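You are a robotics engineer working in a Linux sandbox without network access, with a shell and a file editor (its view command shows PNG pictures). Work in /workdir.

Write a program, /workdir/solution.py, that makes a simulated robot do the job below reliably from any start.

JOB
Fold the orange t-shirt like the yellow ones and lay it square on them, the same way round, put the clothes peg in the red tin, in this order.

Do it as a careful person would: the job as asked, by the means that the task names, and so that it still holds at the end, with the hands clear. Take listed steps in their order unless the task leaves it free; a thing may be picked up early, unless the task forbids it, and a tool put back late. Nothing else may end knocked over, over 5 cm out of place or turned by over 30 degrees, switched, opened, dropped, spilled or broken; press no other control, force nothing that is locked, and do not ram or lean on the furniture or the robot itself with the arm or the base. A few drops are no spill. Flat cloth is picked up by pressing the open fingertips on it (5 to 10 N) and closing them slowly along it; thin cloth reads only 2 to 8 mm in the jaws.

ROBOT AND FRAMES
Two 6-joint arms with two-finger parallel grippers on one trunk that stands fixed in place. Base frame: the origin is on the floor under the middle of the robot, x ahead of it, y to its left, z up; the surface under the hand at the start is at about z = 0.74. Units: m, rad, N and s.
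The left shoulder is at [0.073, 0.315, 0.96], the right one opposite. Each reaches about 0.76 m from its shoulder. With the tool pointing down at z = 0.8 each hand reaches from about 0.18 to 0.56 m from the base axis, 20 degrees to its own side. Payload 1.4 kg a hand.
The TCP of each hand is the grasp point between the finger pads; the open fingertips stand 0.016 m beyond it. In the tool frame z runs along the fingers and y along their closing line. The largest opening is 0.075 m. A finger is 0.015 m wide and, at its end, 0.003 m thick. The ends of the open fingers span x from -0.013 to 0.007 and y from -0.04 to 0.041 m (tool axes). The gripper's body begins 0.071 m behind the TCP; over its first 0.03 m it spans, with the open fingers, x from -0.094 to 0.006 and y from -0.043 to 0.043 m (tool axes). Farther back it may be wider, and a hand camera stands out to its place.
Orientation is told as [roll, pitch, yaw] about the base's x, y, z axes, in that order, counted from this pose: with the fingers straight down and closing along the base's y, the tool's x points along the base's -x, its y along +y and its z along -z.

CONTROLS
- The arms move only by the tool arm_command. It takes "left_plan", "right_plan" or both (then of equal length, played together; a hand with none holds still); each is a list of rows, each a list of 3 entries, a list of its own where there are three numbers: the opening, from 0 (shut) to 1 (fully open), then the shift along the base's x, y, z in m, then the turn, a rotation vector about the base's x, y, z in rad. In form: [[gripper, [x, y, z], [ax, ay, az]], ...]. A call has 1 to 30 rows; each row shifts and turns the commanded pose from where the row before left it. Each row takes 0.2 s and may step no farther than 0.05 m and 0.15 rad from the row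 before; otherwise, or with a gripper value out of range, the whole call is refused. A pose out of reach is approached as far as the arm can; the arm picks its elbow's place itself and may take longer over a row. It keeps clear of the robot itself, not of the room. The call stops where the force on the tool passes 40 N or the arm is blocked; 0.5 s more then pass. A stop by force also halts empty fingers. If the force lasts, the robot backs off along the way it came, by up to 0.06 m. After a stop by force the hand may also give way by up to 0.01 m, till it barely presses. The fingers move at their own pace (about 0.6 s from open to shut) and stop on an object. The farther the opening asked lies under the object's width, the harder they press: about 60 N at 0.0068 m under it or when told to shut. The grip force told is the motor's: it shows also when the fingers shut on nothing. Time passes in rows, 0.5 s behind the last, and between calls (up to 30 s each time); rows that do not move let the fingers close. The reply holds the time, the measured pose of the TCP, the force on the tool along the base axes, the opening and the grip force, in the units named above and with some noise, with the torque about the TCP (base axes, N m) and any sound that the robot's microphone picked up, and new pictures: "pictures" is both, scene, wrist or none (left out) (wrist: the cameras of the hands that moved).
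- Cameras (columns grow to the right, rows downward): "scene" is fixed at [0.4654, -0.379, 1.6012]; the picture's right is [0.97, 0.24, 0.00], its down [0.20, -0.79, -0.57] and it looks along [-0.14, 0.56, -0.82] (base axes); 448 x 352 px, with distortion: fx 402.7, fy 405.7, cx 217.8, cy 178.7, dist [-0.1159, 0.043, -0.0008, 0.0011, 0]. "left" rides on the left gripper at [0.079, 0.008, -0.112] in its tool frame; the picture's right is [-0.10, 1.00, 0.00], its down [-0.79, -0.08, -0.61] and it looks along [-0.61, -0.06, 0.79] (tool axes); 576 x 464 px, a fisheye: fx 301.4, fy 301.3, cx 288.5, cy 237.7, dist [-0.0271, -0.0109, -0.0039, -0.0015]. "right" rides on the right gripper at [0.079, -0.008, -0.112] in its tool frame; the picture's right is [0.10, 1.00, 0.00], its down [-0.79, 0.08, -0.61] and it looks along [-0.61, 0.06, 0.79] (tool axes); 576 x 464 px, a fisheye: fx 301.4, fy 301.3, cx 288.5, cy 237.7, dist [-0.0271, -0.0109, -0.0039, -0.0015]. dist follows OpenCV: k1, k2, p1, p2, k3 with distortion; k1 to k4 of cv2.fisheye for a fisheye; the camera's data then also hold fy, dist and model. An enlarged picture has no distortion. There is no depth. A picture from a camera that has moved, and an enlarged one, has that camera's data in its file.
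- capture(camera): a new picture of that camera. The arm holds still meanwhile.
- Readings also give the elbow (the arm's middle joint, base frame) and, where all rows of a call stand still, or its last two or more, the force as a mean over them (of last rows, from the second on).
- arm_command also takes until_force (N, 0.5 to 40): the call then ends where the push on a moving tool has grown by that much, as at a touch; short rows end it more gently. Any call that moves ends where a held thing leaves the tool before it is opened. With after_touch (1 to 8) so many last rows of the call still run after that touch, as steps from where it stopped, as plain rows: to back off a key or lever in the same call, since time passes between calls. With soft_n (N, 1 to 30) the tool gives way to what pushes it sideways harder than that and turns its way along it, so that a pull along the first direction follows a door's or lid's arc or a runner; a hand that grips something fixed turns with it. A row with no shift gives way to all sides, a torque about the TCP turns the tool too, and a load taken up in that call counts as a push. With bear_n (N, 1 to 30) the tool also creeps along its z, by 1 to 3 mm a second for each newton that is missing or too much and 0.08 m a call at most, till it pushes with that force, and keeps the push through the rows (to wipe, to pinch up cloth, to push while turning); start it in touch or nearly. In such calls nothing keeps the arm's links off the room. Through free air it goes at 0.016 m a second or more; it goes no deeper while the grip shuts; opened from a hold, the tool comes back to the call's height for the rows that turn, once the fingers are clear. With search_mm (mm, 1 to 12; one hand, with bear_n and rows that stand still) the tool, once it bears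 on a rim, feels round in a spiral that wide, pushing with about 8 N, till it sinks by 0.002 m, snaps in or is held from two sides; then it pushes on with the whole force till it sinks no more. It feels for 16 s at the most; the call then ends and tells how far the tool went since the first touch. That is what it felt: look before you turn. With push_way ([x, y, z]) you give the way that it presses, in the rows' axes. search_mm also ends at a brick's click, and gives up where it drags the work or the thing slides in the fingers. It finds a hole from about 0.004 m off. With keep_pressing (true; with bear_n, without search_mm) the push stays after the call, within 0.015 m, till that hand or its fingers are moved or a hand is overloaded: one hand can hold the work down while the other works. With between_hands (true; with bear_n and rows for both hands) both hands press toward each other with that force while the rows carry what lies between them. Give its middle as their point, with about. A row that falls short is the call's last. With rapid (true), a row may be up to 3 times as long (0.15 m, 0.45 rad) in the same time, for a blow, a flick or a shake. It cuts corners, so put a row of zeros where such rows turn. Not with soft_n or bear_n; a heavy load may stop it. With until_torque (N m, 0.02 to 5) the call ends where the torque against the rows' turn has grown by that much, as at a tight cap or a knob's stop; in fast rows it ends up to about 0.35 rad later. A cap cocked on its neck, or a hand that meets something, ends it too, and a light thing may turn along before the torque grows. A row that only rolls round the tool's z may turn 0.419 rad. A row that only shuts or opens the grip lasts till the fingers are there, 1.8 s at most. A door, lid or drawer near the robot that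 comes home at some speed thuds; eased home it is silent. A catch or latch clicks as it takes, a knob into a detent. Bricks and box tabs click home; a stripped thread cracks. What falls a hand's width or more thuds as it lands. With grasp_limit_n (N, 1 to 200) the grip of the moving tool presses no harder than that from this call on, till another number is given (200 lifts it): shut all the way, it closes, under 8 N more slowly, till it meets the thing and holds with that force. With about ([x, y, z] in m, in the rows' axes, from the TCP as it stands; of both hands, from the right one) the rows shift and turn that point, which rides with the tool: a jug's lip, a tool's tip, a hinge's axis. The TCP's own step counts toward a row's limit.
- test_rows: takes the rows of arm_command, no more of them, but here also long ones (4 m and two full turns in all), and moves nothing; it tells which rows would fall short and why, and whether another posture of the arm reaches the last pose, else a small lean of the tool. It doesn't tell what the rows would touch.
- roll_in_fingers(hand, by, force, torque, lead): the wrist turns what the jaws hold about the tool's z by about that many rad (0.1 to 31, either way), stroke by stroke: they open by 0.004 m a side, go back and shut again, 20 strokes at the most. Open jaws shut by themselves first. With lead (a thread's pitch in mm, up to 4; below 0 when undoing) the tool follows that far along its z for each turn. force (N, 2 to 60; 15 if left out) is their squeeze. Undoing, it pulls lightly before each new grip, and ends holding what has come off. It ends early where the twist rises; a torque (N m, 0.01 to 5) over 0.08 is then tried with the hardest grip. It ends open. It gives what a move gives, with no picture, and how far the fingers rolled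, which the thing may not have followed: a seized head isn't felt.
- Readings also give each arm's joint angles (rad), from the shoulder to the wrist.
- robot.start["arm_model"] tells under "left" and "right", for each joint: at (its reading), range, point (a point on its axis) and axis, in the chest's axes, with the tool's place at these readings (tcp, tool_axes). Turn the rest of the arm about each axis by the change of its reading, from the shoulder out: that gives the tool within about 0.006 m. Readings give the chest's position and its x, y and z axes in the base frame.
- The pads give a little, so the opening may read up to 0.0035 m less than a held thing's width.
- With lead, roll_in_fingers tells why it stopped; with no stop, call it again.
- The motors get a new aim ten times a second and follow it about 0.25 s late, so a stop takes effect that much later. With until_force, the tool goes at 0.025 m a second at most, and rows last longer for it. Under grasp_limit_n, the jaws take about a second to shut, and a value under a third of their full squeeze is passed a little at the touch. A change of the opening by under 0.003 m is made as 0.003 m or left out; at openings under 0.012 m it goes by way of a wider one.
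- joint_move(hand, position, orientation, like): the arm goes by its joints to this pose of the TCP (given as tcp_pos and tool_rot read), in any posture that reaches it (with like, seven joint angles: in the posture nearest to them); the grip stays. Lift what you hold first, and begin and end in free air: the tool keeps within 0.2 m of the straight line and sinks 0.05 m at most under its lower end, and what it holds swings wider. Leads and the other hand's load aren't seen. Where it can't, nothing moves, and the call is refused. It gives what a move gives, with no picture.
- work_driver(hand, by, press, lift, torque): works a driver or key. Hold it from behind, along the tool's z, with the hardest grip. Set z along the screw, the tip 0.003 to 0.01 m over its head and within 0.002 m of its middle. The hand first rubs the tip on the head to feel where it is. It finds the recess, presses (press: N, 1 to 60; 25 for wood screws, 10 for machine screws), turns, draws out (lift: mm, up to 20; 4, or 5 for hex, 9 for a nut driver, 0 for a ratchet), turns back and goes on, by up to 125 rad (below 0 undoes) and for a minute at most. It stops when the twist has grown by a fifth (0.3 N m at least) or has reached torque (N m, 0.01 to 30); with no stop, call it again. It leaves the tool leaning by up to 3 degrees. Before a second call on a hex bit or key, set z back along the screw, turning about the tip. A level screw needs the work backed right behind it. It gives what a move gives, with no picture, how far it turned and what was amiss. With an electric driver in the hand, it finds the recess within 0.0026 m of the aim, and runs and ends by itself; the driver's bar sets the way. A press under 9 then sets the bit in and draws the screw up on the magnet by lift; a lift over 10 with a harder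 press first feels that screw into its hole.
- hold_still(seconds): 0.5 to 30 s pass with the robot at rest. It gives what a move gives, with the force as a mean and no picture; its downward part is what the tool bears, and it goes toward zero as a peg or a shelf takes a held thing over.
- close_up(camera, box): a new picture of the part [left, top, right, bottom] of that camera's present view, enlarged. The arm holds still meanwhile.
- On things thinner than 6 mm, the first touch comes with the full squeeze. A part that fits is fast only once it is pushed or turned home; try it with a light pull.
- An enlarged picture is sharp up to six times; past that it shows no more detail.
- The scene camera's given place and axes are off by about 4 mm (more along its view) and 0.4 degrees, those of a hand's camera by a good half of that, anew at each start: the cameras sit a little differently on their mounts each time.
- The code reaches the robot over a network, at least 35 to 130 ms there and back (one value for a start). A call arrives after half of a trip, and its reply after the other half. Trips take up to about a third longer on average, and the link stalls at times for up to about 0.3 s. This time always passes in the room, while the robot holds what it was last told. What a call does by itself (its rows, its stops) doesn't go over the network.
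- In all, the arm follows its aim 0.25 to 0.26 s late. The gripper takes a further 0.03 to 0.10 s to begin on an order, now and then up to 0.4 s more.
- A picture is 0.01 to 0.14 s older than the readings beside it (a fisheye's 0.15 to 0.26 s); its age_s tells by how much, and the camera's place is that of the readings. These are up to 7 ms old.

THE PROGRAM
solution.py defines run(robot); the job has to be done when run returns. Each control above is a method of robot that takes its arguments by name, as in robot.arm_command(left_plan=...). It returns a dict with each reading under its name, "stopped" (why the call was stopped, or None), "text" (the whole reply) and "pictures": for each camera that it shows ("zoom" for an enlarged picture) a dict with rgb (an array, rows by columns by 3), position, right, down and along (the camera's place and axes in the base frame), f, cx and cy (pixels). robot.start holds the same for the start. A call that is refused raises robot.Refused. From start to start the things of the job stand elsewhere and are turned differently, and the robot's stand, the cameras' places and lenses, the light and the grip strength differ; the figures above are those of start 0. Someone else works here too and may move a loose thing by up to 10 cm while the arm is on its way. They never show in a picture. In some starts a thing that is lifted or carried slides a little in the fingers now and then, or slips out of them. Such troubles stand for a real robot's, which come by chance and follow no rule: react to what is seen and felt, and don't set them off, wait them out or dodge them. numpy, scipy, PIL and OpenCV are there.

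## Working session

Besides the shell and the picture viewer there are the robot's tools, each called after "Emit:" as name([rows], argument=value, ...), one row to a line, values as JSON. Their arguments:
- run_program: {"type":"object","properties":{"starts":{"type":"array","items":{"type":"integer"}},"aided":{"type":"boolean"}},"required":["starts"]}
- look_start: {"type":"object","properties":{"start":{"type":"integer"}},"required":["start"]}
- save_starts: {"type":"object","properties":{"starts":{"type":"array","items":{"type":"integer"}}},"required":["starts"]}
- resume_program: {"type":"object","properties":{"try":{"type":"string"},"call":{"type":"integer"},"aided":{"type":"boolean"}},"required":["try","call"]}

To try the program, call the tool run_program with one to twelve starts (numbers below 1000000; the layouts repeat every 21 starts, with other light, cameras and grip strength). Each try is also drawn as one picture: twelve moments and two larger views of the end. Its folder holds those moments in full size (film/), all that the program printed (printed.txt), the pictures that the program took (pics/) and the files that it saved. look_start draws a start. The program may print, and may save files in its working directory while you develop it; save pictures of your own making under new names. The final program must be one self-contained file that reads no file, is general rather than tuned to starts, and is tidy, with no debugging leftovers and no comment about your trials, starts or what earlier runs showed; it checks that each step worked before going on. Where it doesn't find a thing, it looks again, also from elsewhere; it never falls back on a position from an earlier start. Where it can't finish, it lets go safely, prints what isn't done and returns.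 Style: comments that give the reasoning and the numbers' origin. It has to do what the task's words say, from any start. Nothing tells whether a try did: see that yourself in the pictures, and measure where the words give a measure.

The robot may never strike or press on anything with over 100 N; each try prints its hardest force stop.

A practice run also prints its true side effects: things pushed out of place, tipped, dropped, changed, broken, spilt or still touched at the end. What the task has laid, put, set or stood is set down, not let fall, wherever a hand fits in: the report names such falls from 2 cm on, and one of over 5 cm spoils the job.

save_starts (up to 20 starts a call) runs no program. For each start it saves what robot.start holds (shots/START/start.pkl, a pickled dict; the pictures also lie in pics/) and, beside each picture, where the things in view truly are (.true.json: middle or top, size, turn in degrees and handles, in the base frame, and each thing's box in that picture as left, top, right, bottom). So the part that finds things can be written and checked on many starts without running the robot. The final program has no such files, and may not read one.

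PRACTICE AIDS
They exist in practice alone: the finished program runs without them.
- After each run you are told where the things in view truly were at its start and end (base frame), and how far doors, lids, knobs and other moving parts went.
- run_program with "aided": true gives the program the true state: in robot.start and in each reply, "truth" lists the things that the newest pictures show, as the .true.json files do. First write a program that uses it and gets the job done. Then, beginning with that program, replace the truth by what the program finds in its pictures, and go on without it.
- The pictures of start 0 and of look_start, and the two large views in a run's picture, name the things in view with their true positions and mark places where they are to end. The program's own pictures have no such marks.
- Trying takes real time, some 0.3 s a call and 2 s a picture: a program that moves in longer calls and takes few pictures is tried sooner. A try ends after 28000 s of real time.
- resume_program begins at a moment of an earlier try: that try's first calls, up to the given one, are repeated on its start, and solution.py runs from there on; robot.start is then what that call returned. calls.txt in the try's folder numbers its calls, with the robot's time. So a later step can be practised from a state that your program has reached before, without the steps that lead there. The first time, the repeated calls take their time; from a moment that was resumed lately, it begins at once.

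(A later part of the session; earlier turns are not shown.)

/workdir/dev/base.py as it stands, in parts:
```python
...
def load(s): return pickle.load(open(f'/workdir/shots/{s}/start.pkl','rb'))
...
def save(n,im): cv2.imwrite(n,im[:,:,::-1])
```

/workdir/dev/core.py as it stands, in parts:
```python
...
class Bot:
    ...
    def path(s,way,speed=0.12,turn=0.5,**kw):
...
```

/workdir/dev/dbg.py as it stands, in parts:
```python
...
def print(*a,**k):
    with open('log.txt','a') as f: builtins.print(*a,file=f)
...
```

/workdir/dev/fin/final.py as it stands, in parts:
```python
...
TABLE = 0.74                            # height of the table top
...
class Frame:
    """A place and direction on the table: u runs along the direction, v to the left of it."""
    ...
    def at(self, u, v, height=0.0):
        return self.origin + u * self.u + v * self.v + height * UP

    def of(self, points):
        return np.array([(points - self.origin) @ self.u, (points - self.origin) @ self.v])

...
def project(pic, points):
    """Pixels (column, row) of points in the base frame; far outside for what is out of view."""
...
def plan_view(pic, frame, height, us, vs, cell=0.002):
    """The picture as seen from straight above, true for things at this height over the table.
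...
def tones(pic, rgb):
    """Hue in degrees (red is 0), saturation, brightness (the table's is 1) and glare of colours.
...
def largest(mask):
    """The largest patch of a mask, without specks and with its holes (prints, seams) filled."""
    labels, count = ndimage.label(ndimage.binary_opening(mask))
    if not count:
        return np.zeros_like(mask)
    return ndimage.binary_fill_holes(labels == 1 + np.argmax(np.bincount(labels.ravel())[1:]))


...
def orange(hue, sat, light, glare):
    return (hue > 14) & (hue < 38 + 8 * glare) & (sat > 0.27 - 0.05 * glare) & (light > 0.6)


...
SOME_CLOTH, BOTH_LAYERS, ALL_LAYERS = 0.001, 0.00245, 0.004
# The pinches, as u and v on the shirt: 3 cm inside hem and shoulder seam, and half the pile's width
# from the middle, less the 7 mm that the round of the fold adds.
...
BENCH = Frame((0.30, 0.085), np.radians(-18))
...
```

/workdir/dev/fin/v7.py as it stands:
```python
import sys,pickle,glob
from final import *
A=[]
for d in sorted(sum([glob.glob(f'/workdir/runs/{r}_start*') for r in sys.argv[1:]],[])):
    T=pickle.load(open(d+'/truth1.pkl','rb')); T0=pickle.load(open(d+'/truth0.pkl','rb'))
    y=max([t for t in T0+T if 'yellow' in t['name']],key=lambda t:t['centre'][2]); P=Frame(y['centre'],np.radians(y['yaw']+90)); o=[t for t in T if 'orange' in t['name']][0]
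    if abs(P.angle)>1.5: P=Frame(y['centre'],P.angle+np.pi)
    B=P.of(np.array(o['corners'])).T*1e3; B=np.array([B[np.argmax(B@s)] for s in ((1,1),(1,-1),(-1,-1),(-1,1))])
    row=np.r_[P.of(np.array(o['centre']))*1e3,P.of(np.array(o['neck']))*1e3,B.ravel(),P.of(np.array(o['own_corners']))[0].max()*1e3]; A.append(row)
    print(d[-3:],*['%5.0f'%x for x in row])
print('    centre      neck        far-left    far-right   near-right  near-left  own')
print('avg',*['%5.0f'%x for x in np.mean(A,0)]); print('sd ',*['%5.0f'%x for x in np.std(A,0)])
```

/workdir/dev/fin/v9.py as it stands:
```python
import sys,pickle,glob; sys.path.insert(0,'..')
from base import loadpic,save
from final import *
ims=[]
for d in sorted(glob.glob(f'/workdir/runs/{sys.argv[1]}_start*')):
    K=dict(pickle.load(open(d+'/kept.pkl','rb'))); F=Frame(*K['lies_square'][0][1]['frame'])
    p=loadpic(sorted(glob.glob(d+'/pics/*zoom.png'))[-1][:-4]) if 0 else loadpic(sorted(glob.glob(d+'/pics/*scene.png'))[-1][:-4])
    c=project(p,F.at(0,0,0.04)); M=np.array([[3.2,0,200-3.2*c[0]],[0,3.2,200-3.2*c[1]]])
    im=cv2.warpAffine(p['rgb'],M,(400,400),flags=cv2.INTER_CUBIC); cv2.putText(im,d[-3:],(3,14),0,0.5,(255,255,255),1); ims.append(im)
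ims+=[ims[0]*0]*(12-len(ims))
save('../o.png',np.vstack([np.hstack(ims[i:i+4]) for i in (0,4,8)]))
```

Emit:
run_program(starts=[348,349,350,351,352,353,354,355,356,360,362,364], aided=true)

```text
start 348: the program ran to its end; ended at 217 s after 107 calls; force stops 0; side effects: none; picture: runs/033_start348/film.png
truly, at the start (base frame, m): orange t-shirt middle [0.423, -0.221, 0.742], its own corners (two of the hem, then the upper outer ends) [[0.193, -0.053, 0.742], [0.19, -0.385, 0.742], [0.536, -0.474, 0.743], [0.54, 0.03, 0.743]], the middle of its top edge [0.626, -0.223, 0.742], 100% lying open; clothes peg middle [0.519, 0.378, 0.747], turned -135.0 degrees; peg tin top [0.628, 0.169, 0.744], turned -65.0 degrees; folded yellow t-shirt middle [0.285, 0.295, 0.771], turned -89.0 degrees; folded yellow t-shirt middle [0.295, 0.287, 0.75], turned -92.0 degrees; red tin middle [0.628, 0.169, 0.76], turned -65.0 degrees
truly, at the end (base frame, m): orange t-shirt middle [0.28, 0.295, 0.793], its own corners (two of the hem, then the upper outer ends) [[0.377, 0.339, 0.789], [0.367, 0.254, 0.802], [0.337, 0.297, 0.792], [0.331, 0.255, 0.811]], the middle of its top edge [0.398, 0.311, 0.783], 30% lying open; clothes peg middle [0.519, 0.378, 0.747], turned -135.0 degrees; peg tin top [0.628, 0.169, 0.744], turned -65.0 degrees; porch post middle [0.24, -0.575, 0.764], turned -90.0 degrees; gable with a hole middle [0.245, -0.635, 0.777], turned 0.0 degrees; porch post middle [0.32, -0.575, 0.764], turned -90.0 degrees; long plain log middle [0.245, -0.695, 0.75], turned 0.0 degrees; chimney middle [0.42, -0.575, 0.759], turned -90.0 degrees; long green log middle [0.245, -0.745, 0.75], turned 0.0 degrees; long plain log middle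 [0.245, -0.795, 0.75], turned 0.0 degrees; long green log middle [0.425, -0.695, 0.75], turned 0.0 degrees; folded yellow t-shirt middle [0.285, 0.295, 0.771], turned -89.0 degrees; long plain log middle [0.425, -0.745, 0.75], turned 0.0 degrees; folded yellow t-shirt middle [0.295, 0.287, 0.75], turned -92.0 degrees; long plain log middle [0.245, -0.845, 0.75], turned 0.0 degrees; long plain log middle [0.425, -0.795, 0.75], turned 0.0 degrees
Stopped: experiment: peg step left out.
Not done: put the clothes peg in the red tin.

start 349: the program ran to its end; ended at 209 s after 107 calls; force stops 0; side effects: none; picture: runs/033_start349/film.png
truly, at the start (base frame, m): orange t-shirt middle [0.562, -0.14, 0.742], its own corners (two of the hem, then the upper outer ends) [[0.348, 0.049, 0.742], [0.315, -0.283, 0.742], [0.652, -0.402, 0.743], [0.701, 0.1, 0.743]], the middle of its top edge [0.764, -0.159, 0.742], 100% lying open; clothes peg middle [0.548, 0.263, 0.747], turned -92.0 degrees; peg tin top [0.697, 0.346, 0.744], turned -128.0 degrees; folded yellow t-shirt middle [0.364, 0.279, 0.771], turned -85.0 degrees; folded yellow t-shirt middle [0.377, 0.275, 0.75], turned -88.0 degrees
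truly, at the end (base frame, m): orange t-shirt middle [0.356, 0.272, 0.793], its own corners (two of the hem, then the upper outer ends) [[0.444, 0.347, 0.79], [0.456, 0.263, 0.788], [0.42, 0.308, 0.787], [0.405, 0.215, 0.799]], the middle of its top edge [0.468, 0.286, 0.783], 28% lying open; clothes peg middle [0.548, 0.263, 0.747], turned -92.0 degrees; peg tin top [0.697, 0.346, 0.744], turned -128.0 degrees; porch post middle [0.34, -0.525, 0.764], turned -90.0 degrees; gable with a hole middle [0.345, -0.585, 0.777], turned 0.0 degrees; long plain log middle [0.345, -0.645, 0.75], turned 0.0 degrees; porch post middle [0.42, -0.525, 0.764], turned -90.0 degrees; long green log middle [0.345, -0.695, 0.75], turned 0.0 degrees; long plain log middle [0.345, -0.745, 0.75], turned 0.0 degrees; chimney middle [0.52, -0.525, 0.759], turned -90.0 degrees; plain gable middle [0.525, -0.585, 0.777], turned 0.0 degrees; long plain log middle [0.345, -0.795, 0.75], turned 0.0 degrees; long plain log middle [0.525, -0.695, 0.75], turned 0.0 degrees; folded yellow t-shirt middle [0.364, 0.279, 0.771], turned -85.0 degrees; long plain log middle [0.525, -0.745, 0.75], turned 0.0 degrees; folded yellow t-shirt middle [0.377, 0.275, 0.75], turned -88.0 degrees
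Stopped: experiment: peg step left out.
Not done: put the clothes peg in the red tin.

start 350: the program ran to its end; ended at 211 s after 107 calls; force stops 0; side effects: none; picture: runs/033_start350/film.png
truly, at the start (base frame, m): orange t-shirt middle [0.44, -0.134, 0.742], its own corners (two of the hem, then the upper outer ends) [[0.183, -0.01, 0.742], [0.241, -0.338, 0.742], [0.597, -0.362, 0.743], [0.509, 0.134, 0.743]], the middle of its top edge [0.64, -0.099, 0.742], 100% lying open; clothes peg middle [0.482, 0.249, 0.747], turned -134.0 degrees; peg tin top [0.688, 0.339, 0.744], turned -56.0 degrees; folded yellow t-shirt middle [0.278, 0.315, 0.771], turned -79.0 degrees; folded yellow t-shirt middle [0.292, 0.315, 0.75], turned -81.0 degrees
truly, at the end (base frame, m): orange t-shirt middle [0.289, 0.322, 0.794], its own corners (two of the hem, then the upper outer ends) [[0.372, 0.366, 0.791], [0.4, 0.302, 0.786], [0.319, 0.34, 0.787], [0.361, 0.311, 0.799]], the middle of its top edge [0.394, 0.326, 0.787], 28% lying open; clothes peg middle [0.482, 0.249, 0.747], turned -134.0 degrees; peg tin top [0.688, 0.339, 0.744], turned -56.0 degrees; gable with a hole middle [0.245, -0.535, 0.777], turned 0.0 degrees; porch post middle [0.24, -0.475, 0.764], turned -90.0 degrees; porch post middle [0.32, -0.475, 0.764], turned -90.0 degrees; long plain log middle [0.245, -0.595, 0.75], turned 0.0 degrees; long green log middle [0.245, -0.645, 0.75], turned 0.0 degrees; plain gable middle [0.425, -0.535, 0.777], turned 0.0 degrees; long plain log middle [0.245, -0.695, 0.75], turned 0.0 degrees; chimney middle [0.42, -0.475, 0.759], turned -90.0 degrees; long green log middle [0.425, -0.595, 0.75], turned 0.0 degrees; long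 plain log middle [0.245, -0.745, 0.75], turned 0.0 degrees; long plain log middle [0.425, -0.645, 0.75], turned 0.0 degrees; long plain log middle [0.425, -0.695, 0.75], turned 0.0 degrees; folded yellow t-shirt middle [0.278, 0.315, 0.771], turned -79.0 degrees
Stopped: experiment: peg step left out.
Not done: put the clothes peg in the red tin.

start 351: the program ran to its end; ended at 219 s after 107 calls; force stops 0; side effects: none; picture: runs/033_start351/film.png
truly, at the start (base frame, m): orange t-shirt middle [0.427, -0.113, 0.742], its own corners (two of the hem, then the upper outer ends) [[0.206, 0.067, 0.742], [0.186, -0.265, 0.742], [0.526, -0.372, 0.743], [0.557, 0.131, 0.743]], the middle of its top edge [0.63, -0.126, 0.742], 100% lying open; clothes peg middle [0.546, 0.249, 0.747], turned -119.0 degrees; peg tin top [0.69, 0.288, 0.744], turned -114.0 degrees; folded yellow t-shirt middle [0.298, 0.367, 0.771], turned -87.0 degrees; folded yellow t-shirt middle [0.31, 0.361, 0.75], turned -90.0 degrees
truly, at the end (base frame, m): orange t-shirt middle [0.29, 0.365, 0.795], its own corners (two of the hem, then the upper outer ends) [[0.383, 0.399, 0.792], [0.374, 0.362, 0.789], [0.346, 0.38, 0.788], [0.33, 0.31, 0.798]], the middle of its top edge [0.408, 0.358, 0.783], 25% lying open; clothes peg middle [0.546, 0.249, 0.747], turned -119.0 degrees; peg tin top [0.69, 0.288, 0.744], turned -114.0 degrees; porch post middle [0.24, -0.525, 0.764], turned -90.0 degrees; gable with a hole middle [0.245, -0.585, 0.777], turned 0.0 degrees; porch post middle [0.32, -0.525, 0.764], turned -90.0 degrees; long plain log middle [0.245, -0.645, 0.75], turned 0.0 degrees; long green log middle [0.245, -0.695, 0.75], turned 0.0 degrees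; chimney middle [0.42, -0.525, 0.759], turned -90.0 degrees; plain gable middle [0.425, -0.585, 0.777], turned 0.0 degrees; long plain log middle [0.245, -0.745, 0.75], turned 0.0 degrees; folded yellow t-shirt middle [0.298, 0.367, 0.771], turned -87.0 degrees; long green log middle [0.425, -0.645, 0.75], turned 0.0 degrees; folded yellow t-shirt middle [0.31, 0.361, 0.75], turned -90.0 degrees; long plain log middle [0.425, -0.695, 0.75], turned 0.0 degrees; long plain log middle [0.245, -0.795, 0.75], turned 0.0 degrees
Stopped: experiment: peg step left out.
Not done: put the clothes peg in the red tin.

start 352: the program ran to its end; ended at 219 s after 108 calls; force stops 0; side effects: none; picture: runs/033_start352/film.png
truly, at the start (base frame, m): orange t-shirt middle [0.456, -0.087, 0.742], its own corners (two of the hem, then the upper outer ends) [[0.193, 0.024, 0.742], [0.268, -0.301, 0.742], [0.624, -0.307, 0.743], [0.511, 0.185, 0.743]], the middle of its top edge [0.654, -0.041, 0.742], 100% lying open; clothes peg middle [0.477, 0.303, 0.747], turned -110.0 degrees; peg tin top [0.59, 0.252, 0.744], turned -64.0 degrees; folded yellow t-shirt middle [0.28, 0.427, 0.771], turned -88.0 degrees; folded yellow t-shirt middle [0.291, 0.42, 0.75], turned -91.0 degrees; red tin middle [0.59, 0.252, 0.76], turned -64.0 degrees
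truly, at the end (base frame, m): orange t-shirt middle [0.274, 0.428, 0.794], its own corners (two of the hem, then the upper outer ends) [[0.359, 0.449, 0.791], [0.364, 0.397, 0.789], [0.33, 0.469, 0.791], [0.325, 0.379, 0.808]], the middle of its top edge [0.391, 0.447, 0.783], 27% lying open; clothes peg middle [0.477, 0.303, 0.747], turned -110.0 degrees; peg tin top [0.59, 0.252, 0.744], turned -64.0 degrees; gable with a hole middle [0.245, -0.535, 0.777], turned 0.0 degrees; porch post middle [0.24, -0.475, 0.764], turned -90.0 degrees; long plain log middle [0.245, -0.595, 0.75], turned 0.0 degrees; porch post middle [0.32, -0.475, 0.764], turned -90.0 degrees; long green log middle [0.245, -0.645, 0.75], turned 0.0 degrees; long plain log middle [0.245, -0.695, 0.75], turned 0.0 degrees; plain gable middle [0.425, -0.535, 0.777], turned 0.0 degrees; chimney middle [0.42, -0.475, 0.759], turned -90.0 degrees; folded yellow t-shirt middle [0.28, 0.427, 0.771], turned -88.0 degrees; long green log middle [0.425, -0.595, 0.75], turned 0.0 degrees; long plain log middle [0.245, -0.745, 0.75], turned 0.0 degrees; folded yellow t-shirt middle [0.291, 0.42, 0.75], turned -91.0 degrees; long plain log middle [0.425, -0.645, 0.75], turned 0.0 degrees
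Stopped: experiment: peg step left out.
Not done: put the clothes peg in the red tin.

start 353: the program ran to its end; ended at 208 s after 107 calls; force stops 0; side effects: none; picture: runs/033_start353/film.png
truly, at the start (base frame, m): orange t-shirt middle [0.501, -0.162, 0.742], its own corners (two of the hem, then the upper outer ends) [[0.261, -0.008, 0.742], [0.279, -0.34, 0.742], [0.629, -0.408, 0.743], [0.602, 0.096, 0.743]], the middle of its top edge [0.704, -0.151, 0.742], 100% lying open; clothes peg middle [0.557, 0.347, 0.747], turned -110.0 degrees; peg tin top [0.752, 0.306, 0.744], turned -78.0 degrees; folded yellow t-shirt middle [0.34, 0.304, 0.771], turned -101.0 degrees; folded yellow t-shirt middle [0.348, 0.291, 0.75], turned -104.0 degrees
truly, at the end (base frame, m): orange t-shirt middle [0.332, 0.293, 0.794], its own corners (two of the hem, then the upper outer ends) [[0.422, 0.29, 0.788], [0.419, 0.265, 0.789], [0.407, 0.312, 0.793], [0.382, 0.23, 0.798]], the middle of its top edge [0.445, 0.269, 0.783], 26% lying open; clothes peg middle [0.557, 0.347, 0.747], turned -110.0 degrees; peg tin top [0.752, 0.306, 0.744], turned -78.0 degrees; porch post middle [0.29, -0.525, 0.764], turned -90.0 degrees; gable with a hole middle [0.295, -0.585, 0.777], turned 0.0 degrees; porch post middle [0.37, -0.525, 0.764], turned -90.0 degrees; long plain log middle [0.295, -0.645, 0.75], turned 0.0 degrees; long green log middle [0.295, -0.695, 0.75], turned 0.0 degrees; long plain log middle [0.295, -0.745, 0.75], turned 0.0 degrees; chimney middle [0.47, -0.525, 0.759], turned -90.0 degrees; plain gable middle [0.475, -0.585, 0.777], turned 0.0 degrees; long plain log middle [0.295, -0.795, 0.75], turned 0.0 degrees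; long plain log middle [0.475, -0.695, 0.75], turned 0.0 degrees; folded yellow t-shirt middle [0.34, 0.304, 0.771], turned -101.0 degrees; long plain log middle [0.475, -0.745, 0.75], turned 0.0 degrees; folded yellow t-shirt middle [0.348, 0.291, 0.75], turned -104.0 degrees
Stopped: experiment: peg step left out.
Not done: put the clothes peg in the red tin.

start 354: the program ran to its end; ended at 204 s after 107 calls; force stops 0; side effects: none; picture: runs/033_start354/film.png
truly, at the start (base frame, m): orange t-shirt middle [0.416, -0.087, 0.742], its own corners (two of the hem, then the upper outer ends) [[0.196, 0.093, 0.742], [0.175, -0.239, 0.742], [0.515, -0.346, 0.743], [0.546, 0.157, 0.743]], the middle of its top edge [0.619, -0.1, 0.742], 100% lying open; clothes peg middle [0.522, 0.289, 0.747], turned -50.0 degrees; peg tin top [0.672, 0.353, 0.744], turned -88.0 degrees; folded yellow t-shirt middle [0.293, 0.322, 0.771], turned -84.0 degrees; folded yellow t-shirt middle [0.307, 0.319, 0.75], turned -86.0 degrees
truly, at the end (base frame, m): orange t-shirt middle [0.291, 0.319, 0.795], its own corners (two of the hem, then the upper outer ends) [[0.36, 0.34, 0.79], [0.395, 0.301, 0.786], [0.336, 0.328, 0.787], [0.343, 0.26, 0.799]], the middle of its top edge [0.406, 0.31, 0.783], 26% lying open; clothes peg middle [0.522, 0.289, 0.747], turned -50.0 degrees; peg tin top [0.672, 0.353, 0.744], turned -88.0 degrees; gable with a hole middle [0.245, -0.535, 0.777], turned 0.0 degrees; porch post middle [0.24, -0.475, 0.764], turned -90.0 degrees; porch post middle [0.32, -0.475, 0.764], turned -90.0 degrees; long plain log middle [0.245, -0.595, 0.75], turned 0.0 degrees; long green log middle [0.245, -0.645, 0.75],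 turned 0.0 degrees; long plain log middle [0.245, -0.695, 0.75], turned 0.0 degrees; plain gable middle [0.425, -0.535, 0.777], turned 0.0 degrees; chimney middle [0.42, -0.475, 0.759], turned -90.0 degrees; long green log middle [0.425, -0.595, 0.75], turned 0.0 degrees; long plain log middle [0.245, -0.745, 0.75], turned 0.0 degrees; long plain log middle [0.425, -0.645, 0.75], turned 0.0 degrees; long plain log middle [0.425, -0.695, 0.75], turned 0.0 degrees; folded yellow t-shirt middle [0.293, 0.322, 0.771], turned -84.0 degrees
Stopped: experiment: peg step left out.
Not done: put the clothes peg in the red tin.

start 355: the program ran to its end; ended at 205 s after 107 calls; force stops 0; side effects: none; picture: runs/033_start355/film.png
truly, at the start (base frame, m): orange t-shirt middle [0.517, -0.125, 0.742], its own corners (two of the hem, then the upper outer ends) [[0.237, -0.068, 0.742], [0.373, -0.372, 0.742], [0.724, -0.309, 0.743], [0.518, 0.151, 0.742]], the middle of its top edge [0.702, -0.043, 0.742], 100% lying open; clothes peg middle [0.558, 0.218, 0.747], turned 61.0 degrees; peg tin top [0.669, 0.301, 0.744], turned -98.0 degrees; folded yellow t-shirt middle [0.336, 0.322, 0.771], turned -94.0 degrees; folded yellow t-shirt middle [0.345, 0.309, 0.75], turned -97.0 degrees; red tin middle [0.669, 0.301, 0.76], turned -98.0 degrees
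truly, at the end (base frame, m): orange t-shirt middle [0.331, 0.324, 0.794], its own corners (two of the hem, then the upper outer ends) [[0.43, 0.351, 0.79], [0.41, 0.277, 0.785], [0.392, 0.355, 0.796], [0.378, 0.27, 0.806]], the middle of its top edge [0.452, 0.325, 0.781], 28% lying open; clothes peg middle [0.558, 0.218, 0.747], turned 61.0 degrees; peg tin top [0.669, 0.301, 0.744], turned -98.0 degrees; porch post middle [0.29, -0.525, 0.764], turned -90.0 degrees; gable with a hole middle [0.295, -0.585, 0.777], turned 0.0 degrees; porch post middle [0.37, -0.525, 0.764], turned -90.0 degrees; long plain log middle [0.295, -0.645, 0.75], turned 0.0 degrees; long green log middle [0.295, -0.695, 0.75], turned 0.0 degrees; chimney middle [0.47, -0.525, 0.759], turned -90.0 degrees; long plain log middle [0.295, -0.745, 0.75], turned 0.0 degrees; plain gable middle [0.475, -0.585, 0.777], turned 0.0 degrees; long plain log middle [0.295, -0.795, 0.75], turned 0.0 degrees; long plain log middle [0.475, -0.695, 0.75], turned 0.0 degrees; folded yellow t-shirt middle [0.336, 0.322, 0.771], turned -94.0 degrees; folded yellow t-shirt middle [0.345, 0.309, 0.75], turned -97.0 degrees; long plain log middle [0.475, -0.745, 0.75], turned 0.0 degrees
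Stopped: experiment: peg step left out.
Not done: put the clothes peg in the red tin.

start 356: the program ran to its end; ended at 219 s after 108 calls; force stops 0; side effects: none; picture: runs/033_start356/film.png
truly, at the start (base frame, m): orange t-shirt middle [0.44, -0.065, 0.742], its own corners (two of the hem, then the upper outer ends) [[0.18, 0.052, 0.742], [0.246, -0.274, 0.742], [0.603, -0.289, 0.743], [0.502, 0.205, 0.743]], the middle of its top edge [0.639, -0.024, 0.742], 100% lying open; clothes peg middle [0.495, 0.338, 0.747], turned -110.0 degrees; peg tin top [0.62, 0.365, 0.744], turned -119.0 degrees; folded yellow t-shirt middle [0.29, 0.401, 0.771], turned -78.0 degrees; folded yellow t-shirt middle [0.304, 0.402, 0.75], turned -81.0 degrees
truly, at the end (base frame, m): orange t-shirt middle [0.294, 0.404, 0.793], its own corners (two of the hem, then the upper outer ends) [[0.391, 0.454, 0.79], [0.415, 0.4, 0.785], [0.318, 0.476, 0.791], [0.358, 0.367, 0.798]], the middle of its top edge [0.399, 0.404, 0.796], 26% lying open; clothes peg middle [0.495, 0.338, 0.747], turned -110.0 degrees; peg tin top [0.62, 0.365, 0.744], turned -119.0 degrees; gable with a hole middle [0.245, -0.535, 0.777], turned 0.0 degrees; porch post middle [0.24, -0.475, 0.764], turned -90.0 degrees; porch post middle [0.32, -0.475, 0.764], turned -90.0 degrees; long plain log middle [0.245, -0.595, 0.75], turned 0.0 degrees; long green log middle [0.245, -0.645, 0.75], turned 0.0 degrees; plain gable middle [0.425, -0.535, 0.777], turned 0.0 degrees; chimney middle [0.42, -0.475, 0.759], turned -90.0 degrees; long plain log middle [0.245, -0.695, 0.75], turned 0.0 degrees; long green log middle [0.425, -0.595, 0.75], turned 0.0 degrees; long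 plain log middle [0.425, -0.645, 0.75], turned 0.0 degrees; long plain log middle [0.245, -0.745, 0.75], turned 0.0 degrees; folded yellow t-shirt middle [0.29, 0.401, 0.771], turned -78.0 degrees; long plain log middle [0.425, -0.695, 0.75], turned 0.0 degrees
Stopped: experiment: peg step left out.
Not done: put the clothes peg in the red tin.

start 360: the program ran to its end; ended at 215 s after 107 calls; force stops 0; side effects: none; picture: runs/033_start360/film.png
truly, at the start (base frame, m): orange t-shirt middle [0.41, -0.187, 0.742], its own corners (two of the hem, then the upper outer ends) [[0.176, -0.024, 0.742], [0.181, -0.357, 0.742], [0.529, -0.437, 0.742], [0.521, 0.067, 0.743]], the middle of its top edge [0.613, -0.184, 0.742], 100% lying open; clothes peg middle [0.474, 0.278, 0.747], turned -90.0 degrees; peg tin top [0.592, 0.255, 0.744], turned -65.0 degrees; folded yellow t-shirt middle [0.292, 0.279, 0.771], turned -79.0 degrees; folded yellow t-shirt middle [0.305, 0.279, 0.75], turned -82.0 degrees
truly, at the end (base frame, m): orange t-shirt middle [0.299, 0.274, 0.793], its own corners (two of the hem, then the upper outer ends) [[0.393, 0.34, 0.786], [0.404, 0.247, 0.788], [0.359, 0.281, 0.789], [0.357, 0.257, 0.795]], the middle of its top edge [0.409, 0.292, 0.784], 29% lying open; clothes peg middle [0.474, 0.278, 0.747], turned -90.0 degrees; peg tin top [0.592, 0.255, 0.744], turned -65.0 degrees; porch post middle [0.24, -0.575, 0.764], turned -90.0 degrees; porch post middle [0.32, -0.575, 0.764], turned -90.0 degrees; gable with a hole middle [0.245, -0.635, 0.777], turned 0.0 degrees; long plain log middle [0.245, -0.695, 0.75], turned 0.0 degrees; chimney middle [0.42, -0.575, 0.759], turned -90.0 degrees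; plain gable middle [0.425, -0.635, 0.777], turned 0.0 degrees; long green log middle [0.245, -0.745, 0.75], turned 0.0 degrees; long green log middle [0.425, -0.695, 0.75], turned 0.0 degrees; long plain log middle [0.245, -0.795, 0.75], turned 0.0 degrees; long plain log middle [0.425, -0.745, 0.75], turned 0.0 degrees; long plain log middle [0.245, -0.845, 0.75], turned 0.0 degrees; folded yellow t-shirt middle [0.292, 0.279, 0.771], turned -79.0 degrees; long plain log middle [0.425, -0.795, 0.75], turned 0.0 degrees
Stopped: experiment: peg step left out.
Not done: put the clothes peg in the red tin.

start 362: the program ran to its end; ended at 218 s after 108 calls; force stops 0; side effects: none; picture: runs/033_start362/film.png
truly, at the start (base frame, m): orange t-shirt middle [0.446, -0.208, 0.742], its own corners (two of the hem, then the upper outer ends) [[0.185, -0.092, 0.742], [0.253, -0.418, 0.742], [0.61, -0.431, 0.743], [0.507, 0.063, 0.743]], the middle of its top edge [0.645, -0.166, 0.742], 100% lying open; clothes peg middle [0.502, 0.163, 0.747], turned -103.0 degrees; peg tin top [0.635, 0.218, 0.744], turned -68.0 degrees; folded yellow t-shirt middle [0.286, 0.307, 0.771], turned -95.0 degrees; folded yellow t-shirt middle [0.295, 0.294, 0.75], turned -98.0 degrees
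truly, at the end (base frame, m): orange t-shirt middle [0.285, 0.299, 0.795], its own corners (two of the hem, then the upper outer ends) [[0.389, 0.35, 0.788], [0.393, 0.243, 0.788], [0.331, 0.26, 0.791], [0.327, 0.239, 0.808]], the middle of its top edge [0.39, 0.283, 0.785], 26% lying open; clothes peg middle [0.502, 0.163, 0.747], turned -103.0 degrees; peg tin top [0.635, 0.218, 0.744], turned -68.0 degrees; porch post middle [0.24, -0.575, 0.764], turned -90.0 degrees; porch post middle [0.32, -0.575, 0.764], turned -90.0 degrees; gable with a hole middle [0.245, -0.635, 0.777], turned 0.0 degrees; chimney middle [0.42, -0.575, 0.759], turned -90.0 degrees; long plain log middle [0.245, -0.695, 0.75], turned 0.0 degrees; plain gable middle [0.425, -0.635, 0.777], turned 0.0 degrees; long green log middle [0.245, -0.745, 0.75], turned 0.0 degrees; long green log middle [0.425, -0.695, 0.75], turned 0.0 degrees; long plain log middle [0.245, -0.795, 0.75], turned 0.0 degrees; long plain log middle [0.425, -0.745, 0.75], turned 0.0 degrees; folded yellow t-shirt middle [0.286, 0.307, 0.771], turned -95.0 degrees; folded yellow t-shirt middle [0.295, 0.294, 0.75], turned -98.0 degrees; long plain log middle [0.245, -0.845, 0.75], turned 0.0 degrees
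Stopped: experiment: peg step left out.
Not done: put the clothes peg in the red tin.

start 364: the program ran to its end; ended at 218 s after 107 calls; force stops 0; side effects: none; picture: runs/033_start364/film.png
truly, at the start (base frame, m): orange t-shirt middle [0.46, -0.157, 0.742], its own corners (two of the hem, then the upper outer ends) [[0.235, 0.017, 0.742], [0.223, -0.315, 0.742], [0.566, -0.413, 0.743], [0.583, 0.091, 0.742]], the middle of its top edge [0.663, -0.164, 0.742], 100% lying open; clothes peg middle [0.524, 0.334, 0.747], turned -87.0 degrees; peg tin top [0.736, 0.279, 0.744], turned -86.0 degrees; folded yellow t-shirt middle [0.356, 0.293, 0.771], turned -84.0 degrees; folded yellow t-shirt middle [0.369, 0.291, 0.75], turned -86.0 degrees
truly, at the end (base frame, m): orange t-shirt middle [0.349, 0.287, 0.793], its own corners (two of the hem, then the upper outer ends) [[0.431, 0.316, 0.793], [0.445, 0.262, 0.787], [0.39, 0.337, 0.791], [0.415, 0.255, 0.801]], the middle of its top edge [0.46, 0.292, 0.783], 28% lying open; clothes peg middle [0.524, 0.334, 0.747], turned -87.0 degrees; peg tin top [0.736, 0.279, 0.744], turned -86.0 degrees; porch post middle [0.29, -0.525, 0.764], turned -90.0 degrees; gable with a hole middle [0.295, -0.585, 0.777], turned 0.0 degrees; porch post middle [0.37, -0.525, 0.764], turned -90.0 degrees; long plain log middle [0.295, -0.645, 0.75], turned 0.0 degrees; long green log middle [0.295, -0.695, 0.75], turned 0.0 degrees; chimney middle [0.47, -0.525, 0.759], turned -90.0 degrees; long plain log middle [0.295, -0.745, 0.75], turned 0.0 degrees; plain gable middle [0.475, -0.585, 0.777], turned 0.0 degrees; long green log middle [0.475, -0.645, 0.75], turned 0.0 degrees; long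 plain log middle [0.295, -0.795, 0.75], turned 0.0 degrees; long plain log middle [0.475, -0.695, 0.75], turned 0.0 degrees; folded yellow t-shirt middle [0.356, 0.293, 0.771], turned -84.0 degrees; long plain log middle [0.475, -0.745, 0.75], turned 0.0 degrees
Stopped: experiment: peg step left out.
Not done: put the clothes peg in the red tin.
```

```bash
cd /workdir/dev/fin; python3 q4.py 033; cat > q5.py <<'E'
import sys,pickle,glob; sys.path.insert(0,'..')
from base import loadpic,save
from final import *
cols=[];A=[]
for d in sorted(glob.glob(f'/workdir/runs/{sys.argv[1]}_start*')):
    E=pickle.load(open(d+'/ex.pkl','rb')); F=Frame(*E['pile']); col=[]; row=[]
    for tag in ('before','shoulder','middle'):
        p=E['pics'][tag]
        rgb,u,v=plan_view(p,F,0.06,(-0.14,0.15),(-0.135,0.135),0.001); m=largest(orange(*tones(p,rgb))); far=m&(u>0)
        row+=[v[far].max()*1e3,v[far].min()*1e3,np.percentile(u[m],99)*1e3,np.percentile(u[m],1)*1e3,(E[tag]['top_z']-0.782)*1e3 if tag in E else np.nan]
        rgb=rgb[::-1,::-1].copy(); cv2.rectangle(rgb,(135-95,150-115),(135+95,150+115),(0,255,255),1); cv2.putText(rgb,d[-3:],(3,14),0,0.5,(255,255,255),1); col.append(rgb)
    A.append(row); print(d[-3:],*['%5.0f'%x for x in row]); cols.append(np.vstack([col[0],col[2]]))
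print('avg',*['%5.0f'%x for x in np.nanmean(A,0)])
save('../o.png',np.vstack([np.hstack(cols[:6]),np.hstack(cols[6:])]))
E
python3 q5.py 033; python3 v7.py 033; cp ../o.png ../o1.png; python3 v9.py 033
```

```text
033 348 - hem   21 -163  mid   22 -166  sh   24 -170  sun  310  -86  sunL  110 sunR   84  | packet L  101 R -108 w  209 sunL  117 sunR   92
033 349 - hem   20 -162  mid   23 -154  sh   28 -148  sun  305  -78  sunL  106 sunR   70  | packet L  106 R -105 w  211 sunL  137 sunR   74
033 350 - hem   18 -168  mid   20 -160  sh   21 -151  sun  305  -90  sunL  111 sunR   61  | packet L  103 R  -99 w  202 sunL  130 sunR   72
033 351 - hem   15 -156  mid   17 -141  sh   22 -130  sun  311  -85  sunL  107 sunR   45  | packet L   85 R  -84 w  169 sunL  126 sunR   43
033 352 - hem   16 -158  mid   17 -154  sh   22 -151  sun  310  -85  sunL  107 sunR   66  | packet L  103 R  -91 w  194 sunL  119 sunR   75
033 353 - hem   15 -157  mid   16 -143  sh   24 -136  sun  306  -82  sunL  106 sunR   54  | packet L   83 R -100 w  183 sunL  120 sunR   63
033 354 - hem   11 -159  mid   14 -142  sh   20 -129  sun  308  -88  sunL  108 sunR   41  | packet L   83 R  -91 w  174 sunL  125 sunR   49
033 355 - hem   21 -168  mid   19 -162  sh   21 -143  sun  306  -84  sunL  105 sunR   59  | packet L  100 R -100 w  200 sunL  122 sunR   78
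033 356 - hem   18 -155  mid   17 -153  sh   21 -142  sun  311  -93  sunL  114 sunR   49  | packet L   94 R  -91 w  185 sunL  131 sunR   54
033 360 - hem   26 -160  mid   25 -155  sh   29 -147  sun  304  -87  sunL  116 sunR   60  | packet L  101 R -122 w  223 sunL  134 sunR   89
033 362 - hem   21 -162  mid   22 -145  sh   25 -132  sun  318  -78  sunL  103 sunR   54  | packet L  100 R -102 w  202 sunL  139 sunR   63
033 364 - hem   17 -165  mid   17 -161  sh   22 -156  sun  310  -94  sunL  116 sunR   62  | packet L   92 R -105 w  197 sunL  129 sunR   68
348   101  -108   107  -107    44   102   -98   109  -108    39   102  -101   110  -107    39
349   106  -106   104  -111    39   106  -103   104  -112    39   104  -106   103  -112    39
350   103   -98   114   -90    31   102   -97   115   -89    30   102   -97   115   -90    30
351    86   -82   105  -111    35    85   -82   105  -111    35    84   -84   106  -111    35
352   105   -89   104  -109    44   104   -90   106  -108    44   102   -92   106  -108    44
353    84  -100   106  -111    39    83  -101   106  -111    38    81  -104   106  -112    36
354    83   -92   110  -102    39    83   -89   111  -102    39    82   -93   110  -103    38
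355   100  -100   112  -107    42   100   -98   112  -108    40    98   -95   111  -108    37
356    95   -90   114   -97    35    95   -90   114   -97    35    93   -92   113   -98    34
360   101  -122   120   -98    40    99  -124   117  -100    39   100  -125   118   -99    38
362   100  -102   114   -96    39    99  -102   114   -97    39    98  -104   114   -96    39
364    92  -104   106  -111    31    91  -105   105  -112    30    92  -107   104  -112    27
avg    96   -99   110  -104    38    96   -98   110  -105    37    95  -100   110  -105    36
348    -5     0   113    14    99   103    88   -94  -107   -89  -106    88    93
349    -9    -6   104    -2    95    87   102   -82  -103   -95  -109    73    90
350    12     5   116   -11   102   101   111   -91   -86   -77   -88    93   117
351    -8    -2   109   -15   105    74   123   -68  -102   -77  -102    80    87
352    -6     1   112    16    96   103   115   -65   -95   -75   -99    85    83
353    -6   -12   110   -14   104    76    85  -109  -107   -83  -106    68    85
354    -2    -3   111   -24   108    73   122   -78  -103   -77  -102    73    99
355    -5     2   116    11    98   100   133   -41   -96   -88   -95    88    92
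356     5     2   107   -20   103    96    97   -94   -97   -72   -90    78   122
360     6    -6   117   -10   107    90   102   -91   -96   -90   -86    81   111
362    -0    -8   106   -15   100    80   103   -92   -86   -91   -90    72   112
364    -8    -5   103   -12    95    97    99   -99  -109   -90  -104    84    85
    centre      neck        far-left    far-right   near-right  near-left  own
avg    -2    -3   110    -7   101    90   107   -84   -99   -84   -98    80    98
sd      6     5     4    13     4    11    14    18     7     7     8     7    13
```

View /workdir/dev/o1.png

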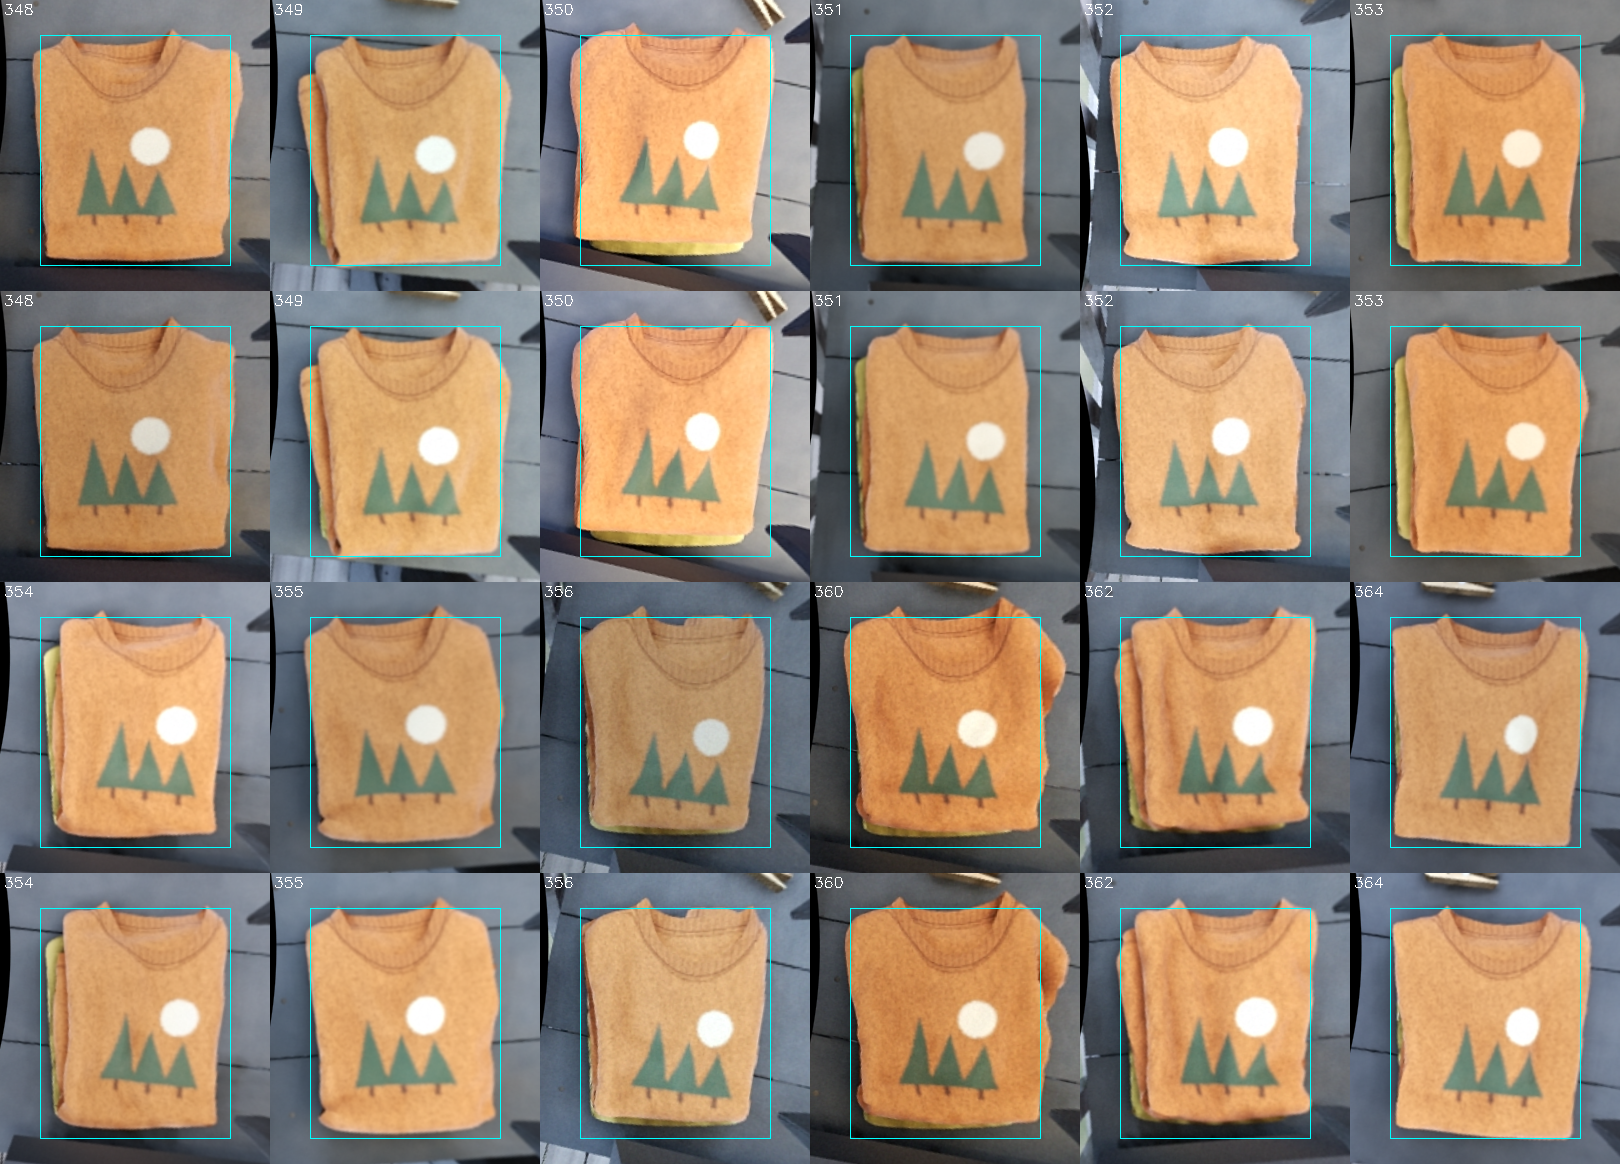

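```bash
cd /workdir/dev/fin; python3 - <<'E'
import sys,pickle,glob
from final import *
for d in sorted(glob.glob(f'/workdir/runs/032_start*')):
    E=pickle.load(open(d+'/ex.pkl','rb'))
    def B(p): 
        p=np.array(p); return (np.r_[BENCH.of(p),p[2]-TABLE]*1e3).round().astype(int).tolist()
    t=E['top']; print(d[-3:],E['var'],'hemR',B(t['own_corners'][1]),'slvR',B(t['own_corners'][2]),'slvL',B(t['own_corners'][3]),'neck',B(t['neck']),'hands',*[B(h[0]) for h in E['top_hands']])
E
cat > q6.py <<'E'
import sys,pickle,glob; sys.path.insert(0,'..')
from base import loadpic,save
from final import *
ims=[]
for d in sorted(glob.glob(f'/workdir/runs/{sys.argv[1]}_start*')):
    E=pickle.load(open(d+'/ex.pkl','rb')); p=E['pics'][sys.argv[2],'scene']
    c=project(p,BENCH.at(0.28,-0.1,0.05)); k=2.6; M=np.array([[k,0,200-k*c[0]],[0,k,200-k*c[1]]])
    im=cv2.warpAffine(p['rgb'],M,(400,400),flags=cv2.INTER_CUBIC); cv2.putText(im,d[-3:]+E['var'],(3,14),0,0.5,(255,255,255),1); ims.append(im)
ims+=[ims[0]*0]*(12-len(ims))
save('../o.png',np.vstack([np.hstack(ims[i:i+4]) for i in (0,4,8)]))
E
python3 q6.py 032 turn
```

```text
336 B hemR [-32, 21, 111] slvR [319, 10, 42] slvL [312, 70, 206] neck [385, 51, 293] hands [-12, 25, 333] [348, 30, 365]
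337 B hemR [-25, 25, 99] slvR [327, 27, 37] slvL [315, 73, 209] neck [390, 45, 294] hands [-12, 25, 333] [349, 29, 365]
338 B hemR [-7, 29, 108] slvR [345, 32, 53] slvL [338, 64, 230] neck [399, 37, 315] hands [-10, 28, 332] [349, 35, 374]
339 A hemR [-17, 30, 104] slvR [317, 61, 38] slvL [305, 95, 212] neck [376, 79, 295] hands [-12, 27, 331] [349, 32, 363]
340 A hemR [-19, 19, 97] slvR [331, 3, 42] slvL [323, 58, 214] neck [392, 25, 297] hands [-11, 24, 332] [349, 32, 368]
341 B hemR [-6, 20, 107] slvR [347, 42, 56] slvL [329, 56, 217] neck [396, 48, 319] hands [-9, 25, 334] [348, 36, 368]
342 A hemR [-23, 28, 103] slvR [324, 32, 44] slvL [305, 79, 221] neck [382, 46, 301] hands [-11, 23, 331] [348, 33, 371]
343 B hemR [-9, 39, 96] slvR [346, 36, 49] slvL [326, 90, 217] neck [396, 38, 312] hands [-12, 31, 330] [349, 32, 371]
344 A hemR [-23, 30, 98] slvR [330, 39, 45] slvL [315, 73, 211] neck [382, 38, 307] hands [-14, 27, 329] [347, 34, 366]
345 B hemR [-33, 26, 102] slvR [318, 47, 40] slvL [313, 59, 217] neck [379, 37, 300] hands [-12, 26, 332] [346, 32, 359]
346 A hemR [-25, 40, 112] slvR [328, 35, 48] slvL [311, 84, 229] neck [387, 35, 308] hands [-10, 27, 334] [346, 34, 364]
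347 A hemR [-30, 33, 101] slvR [322, 32, 43] slvL [307, 59, 205] neck [383, 42, 302] hands [-9, 25, 334] [348, 32, 366]
```

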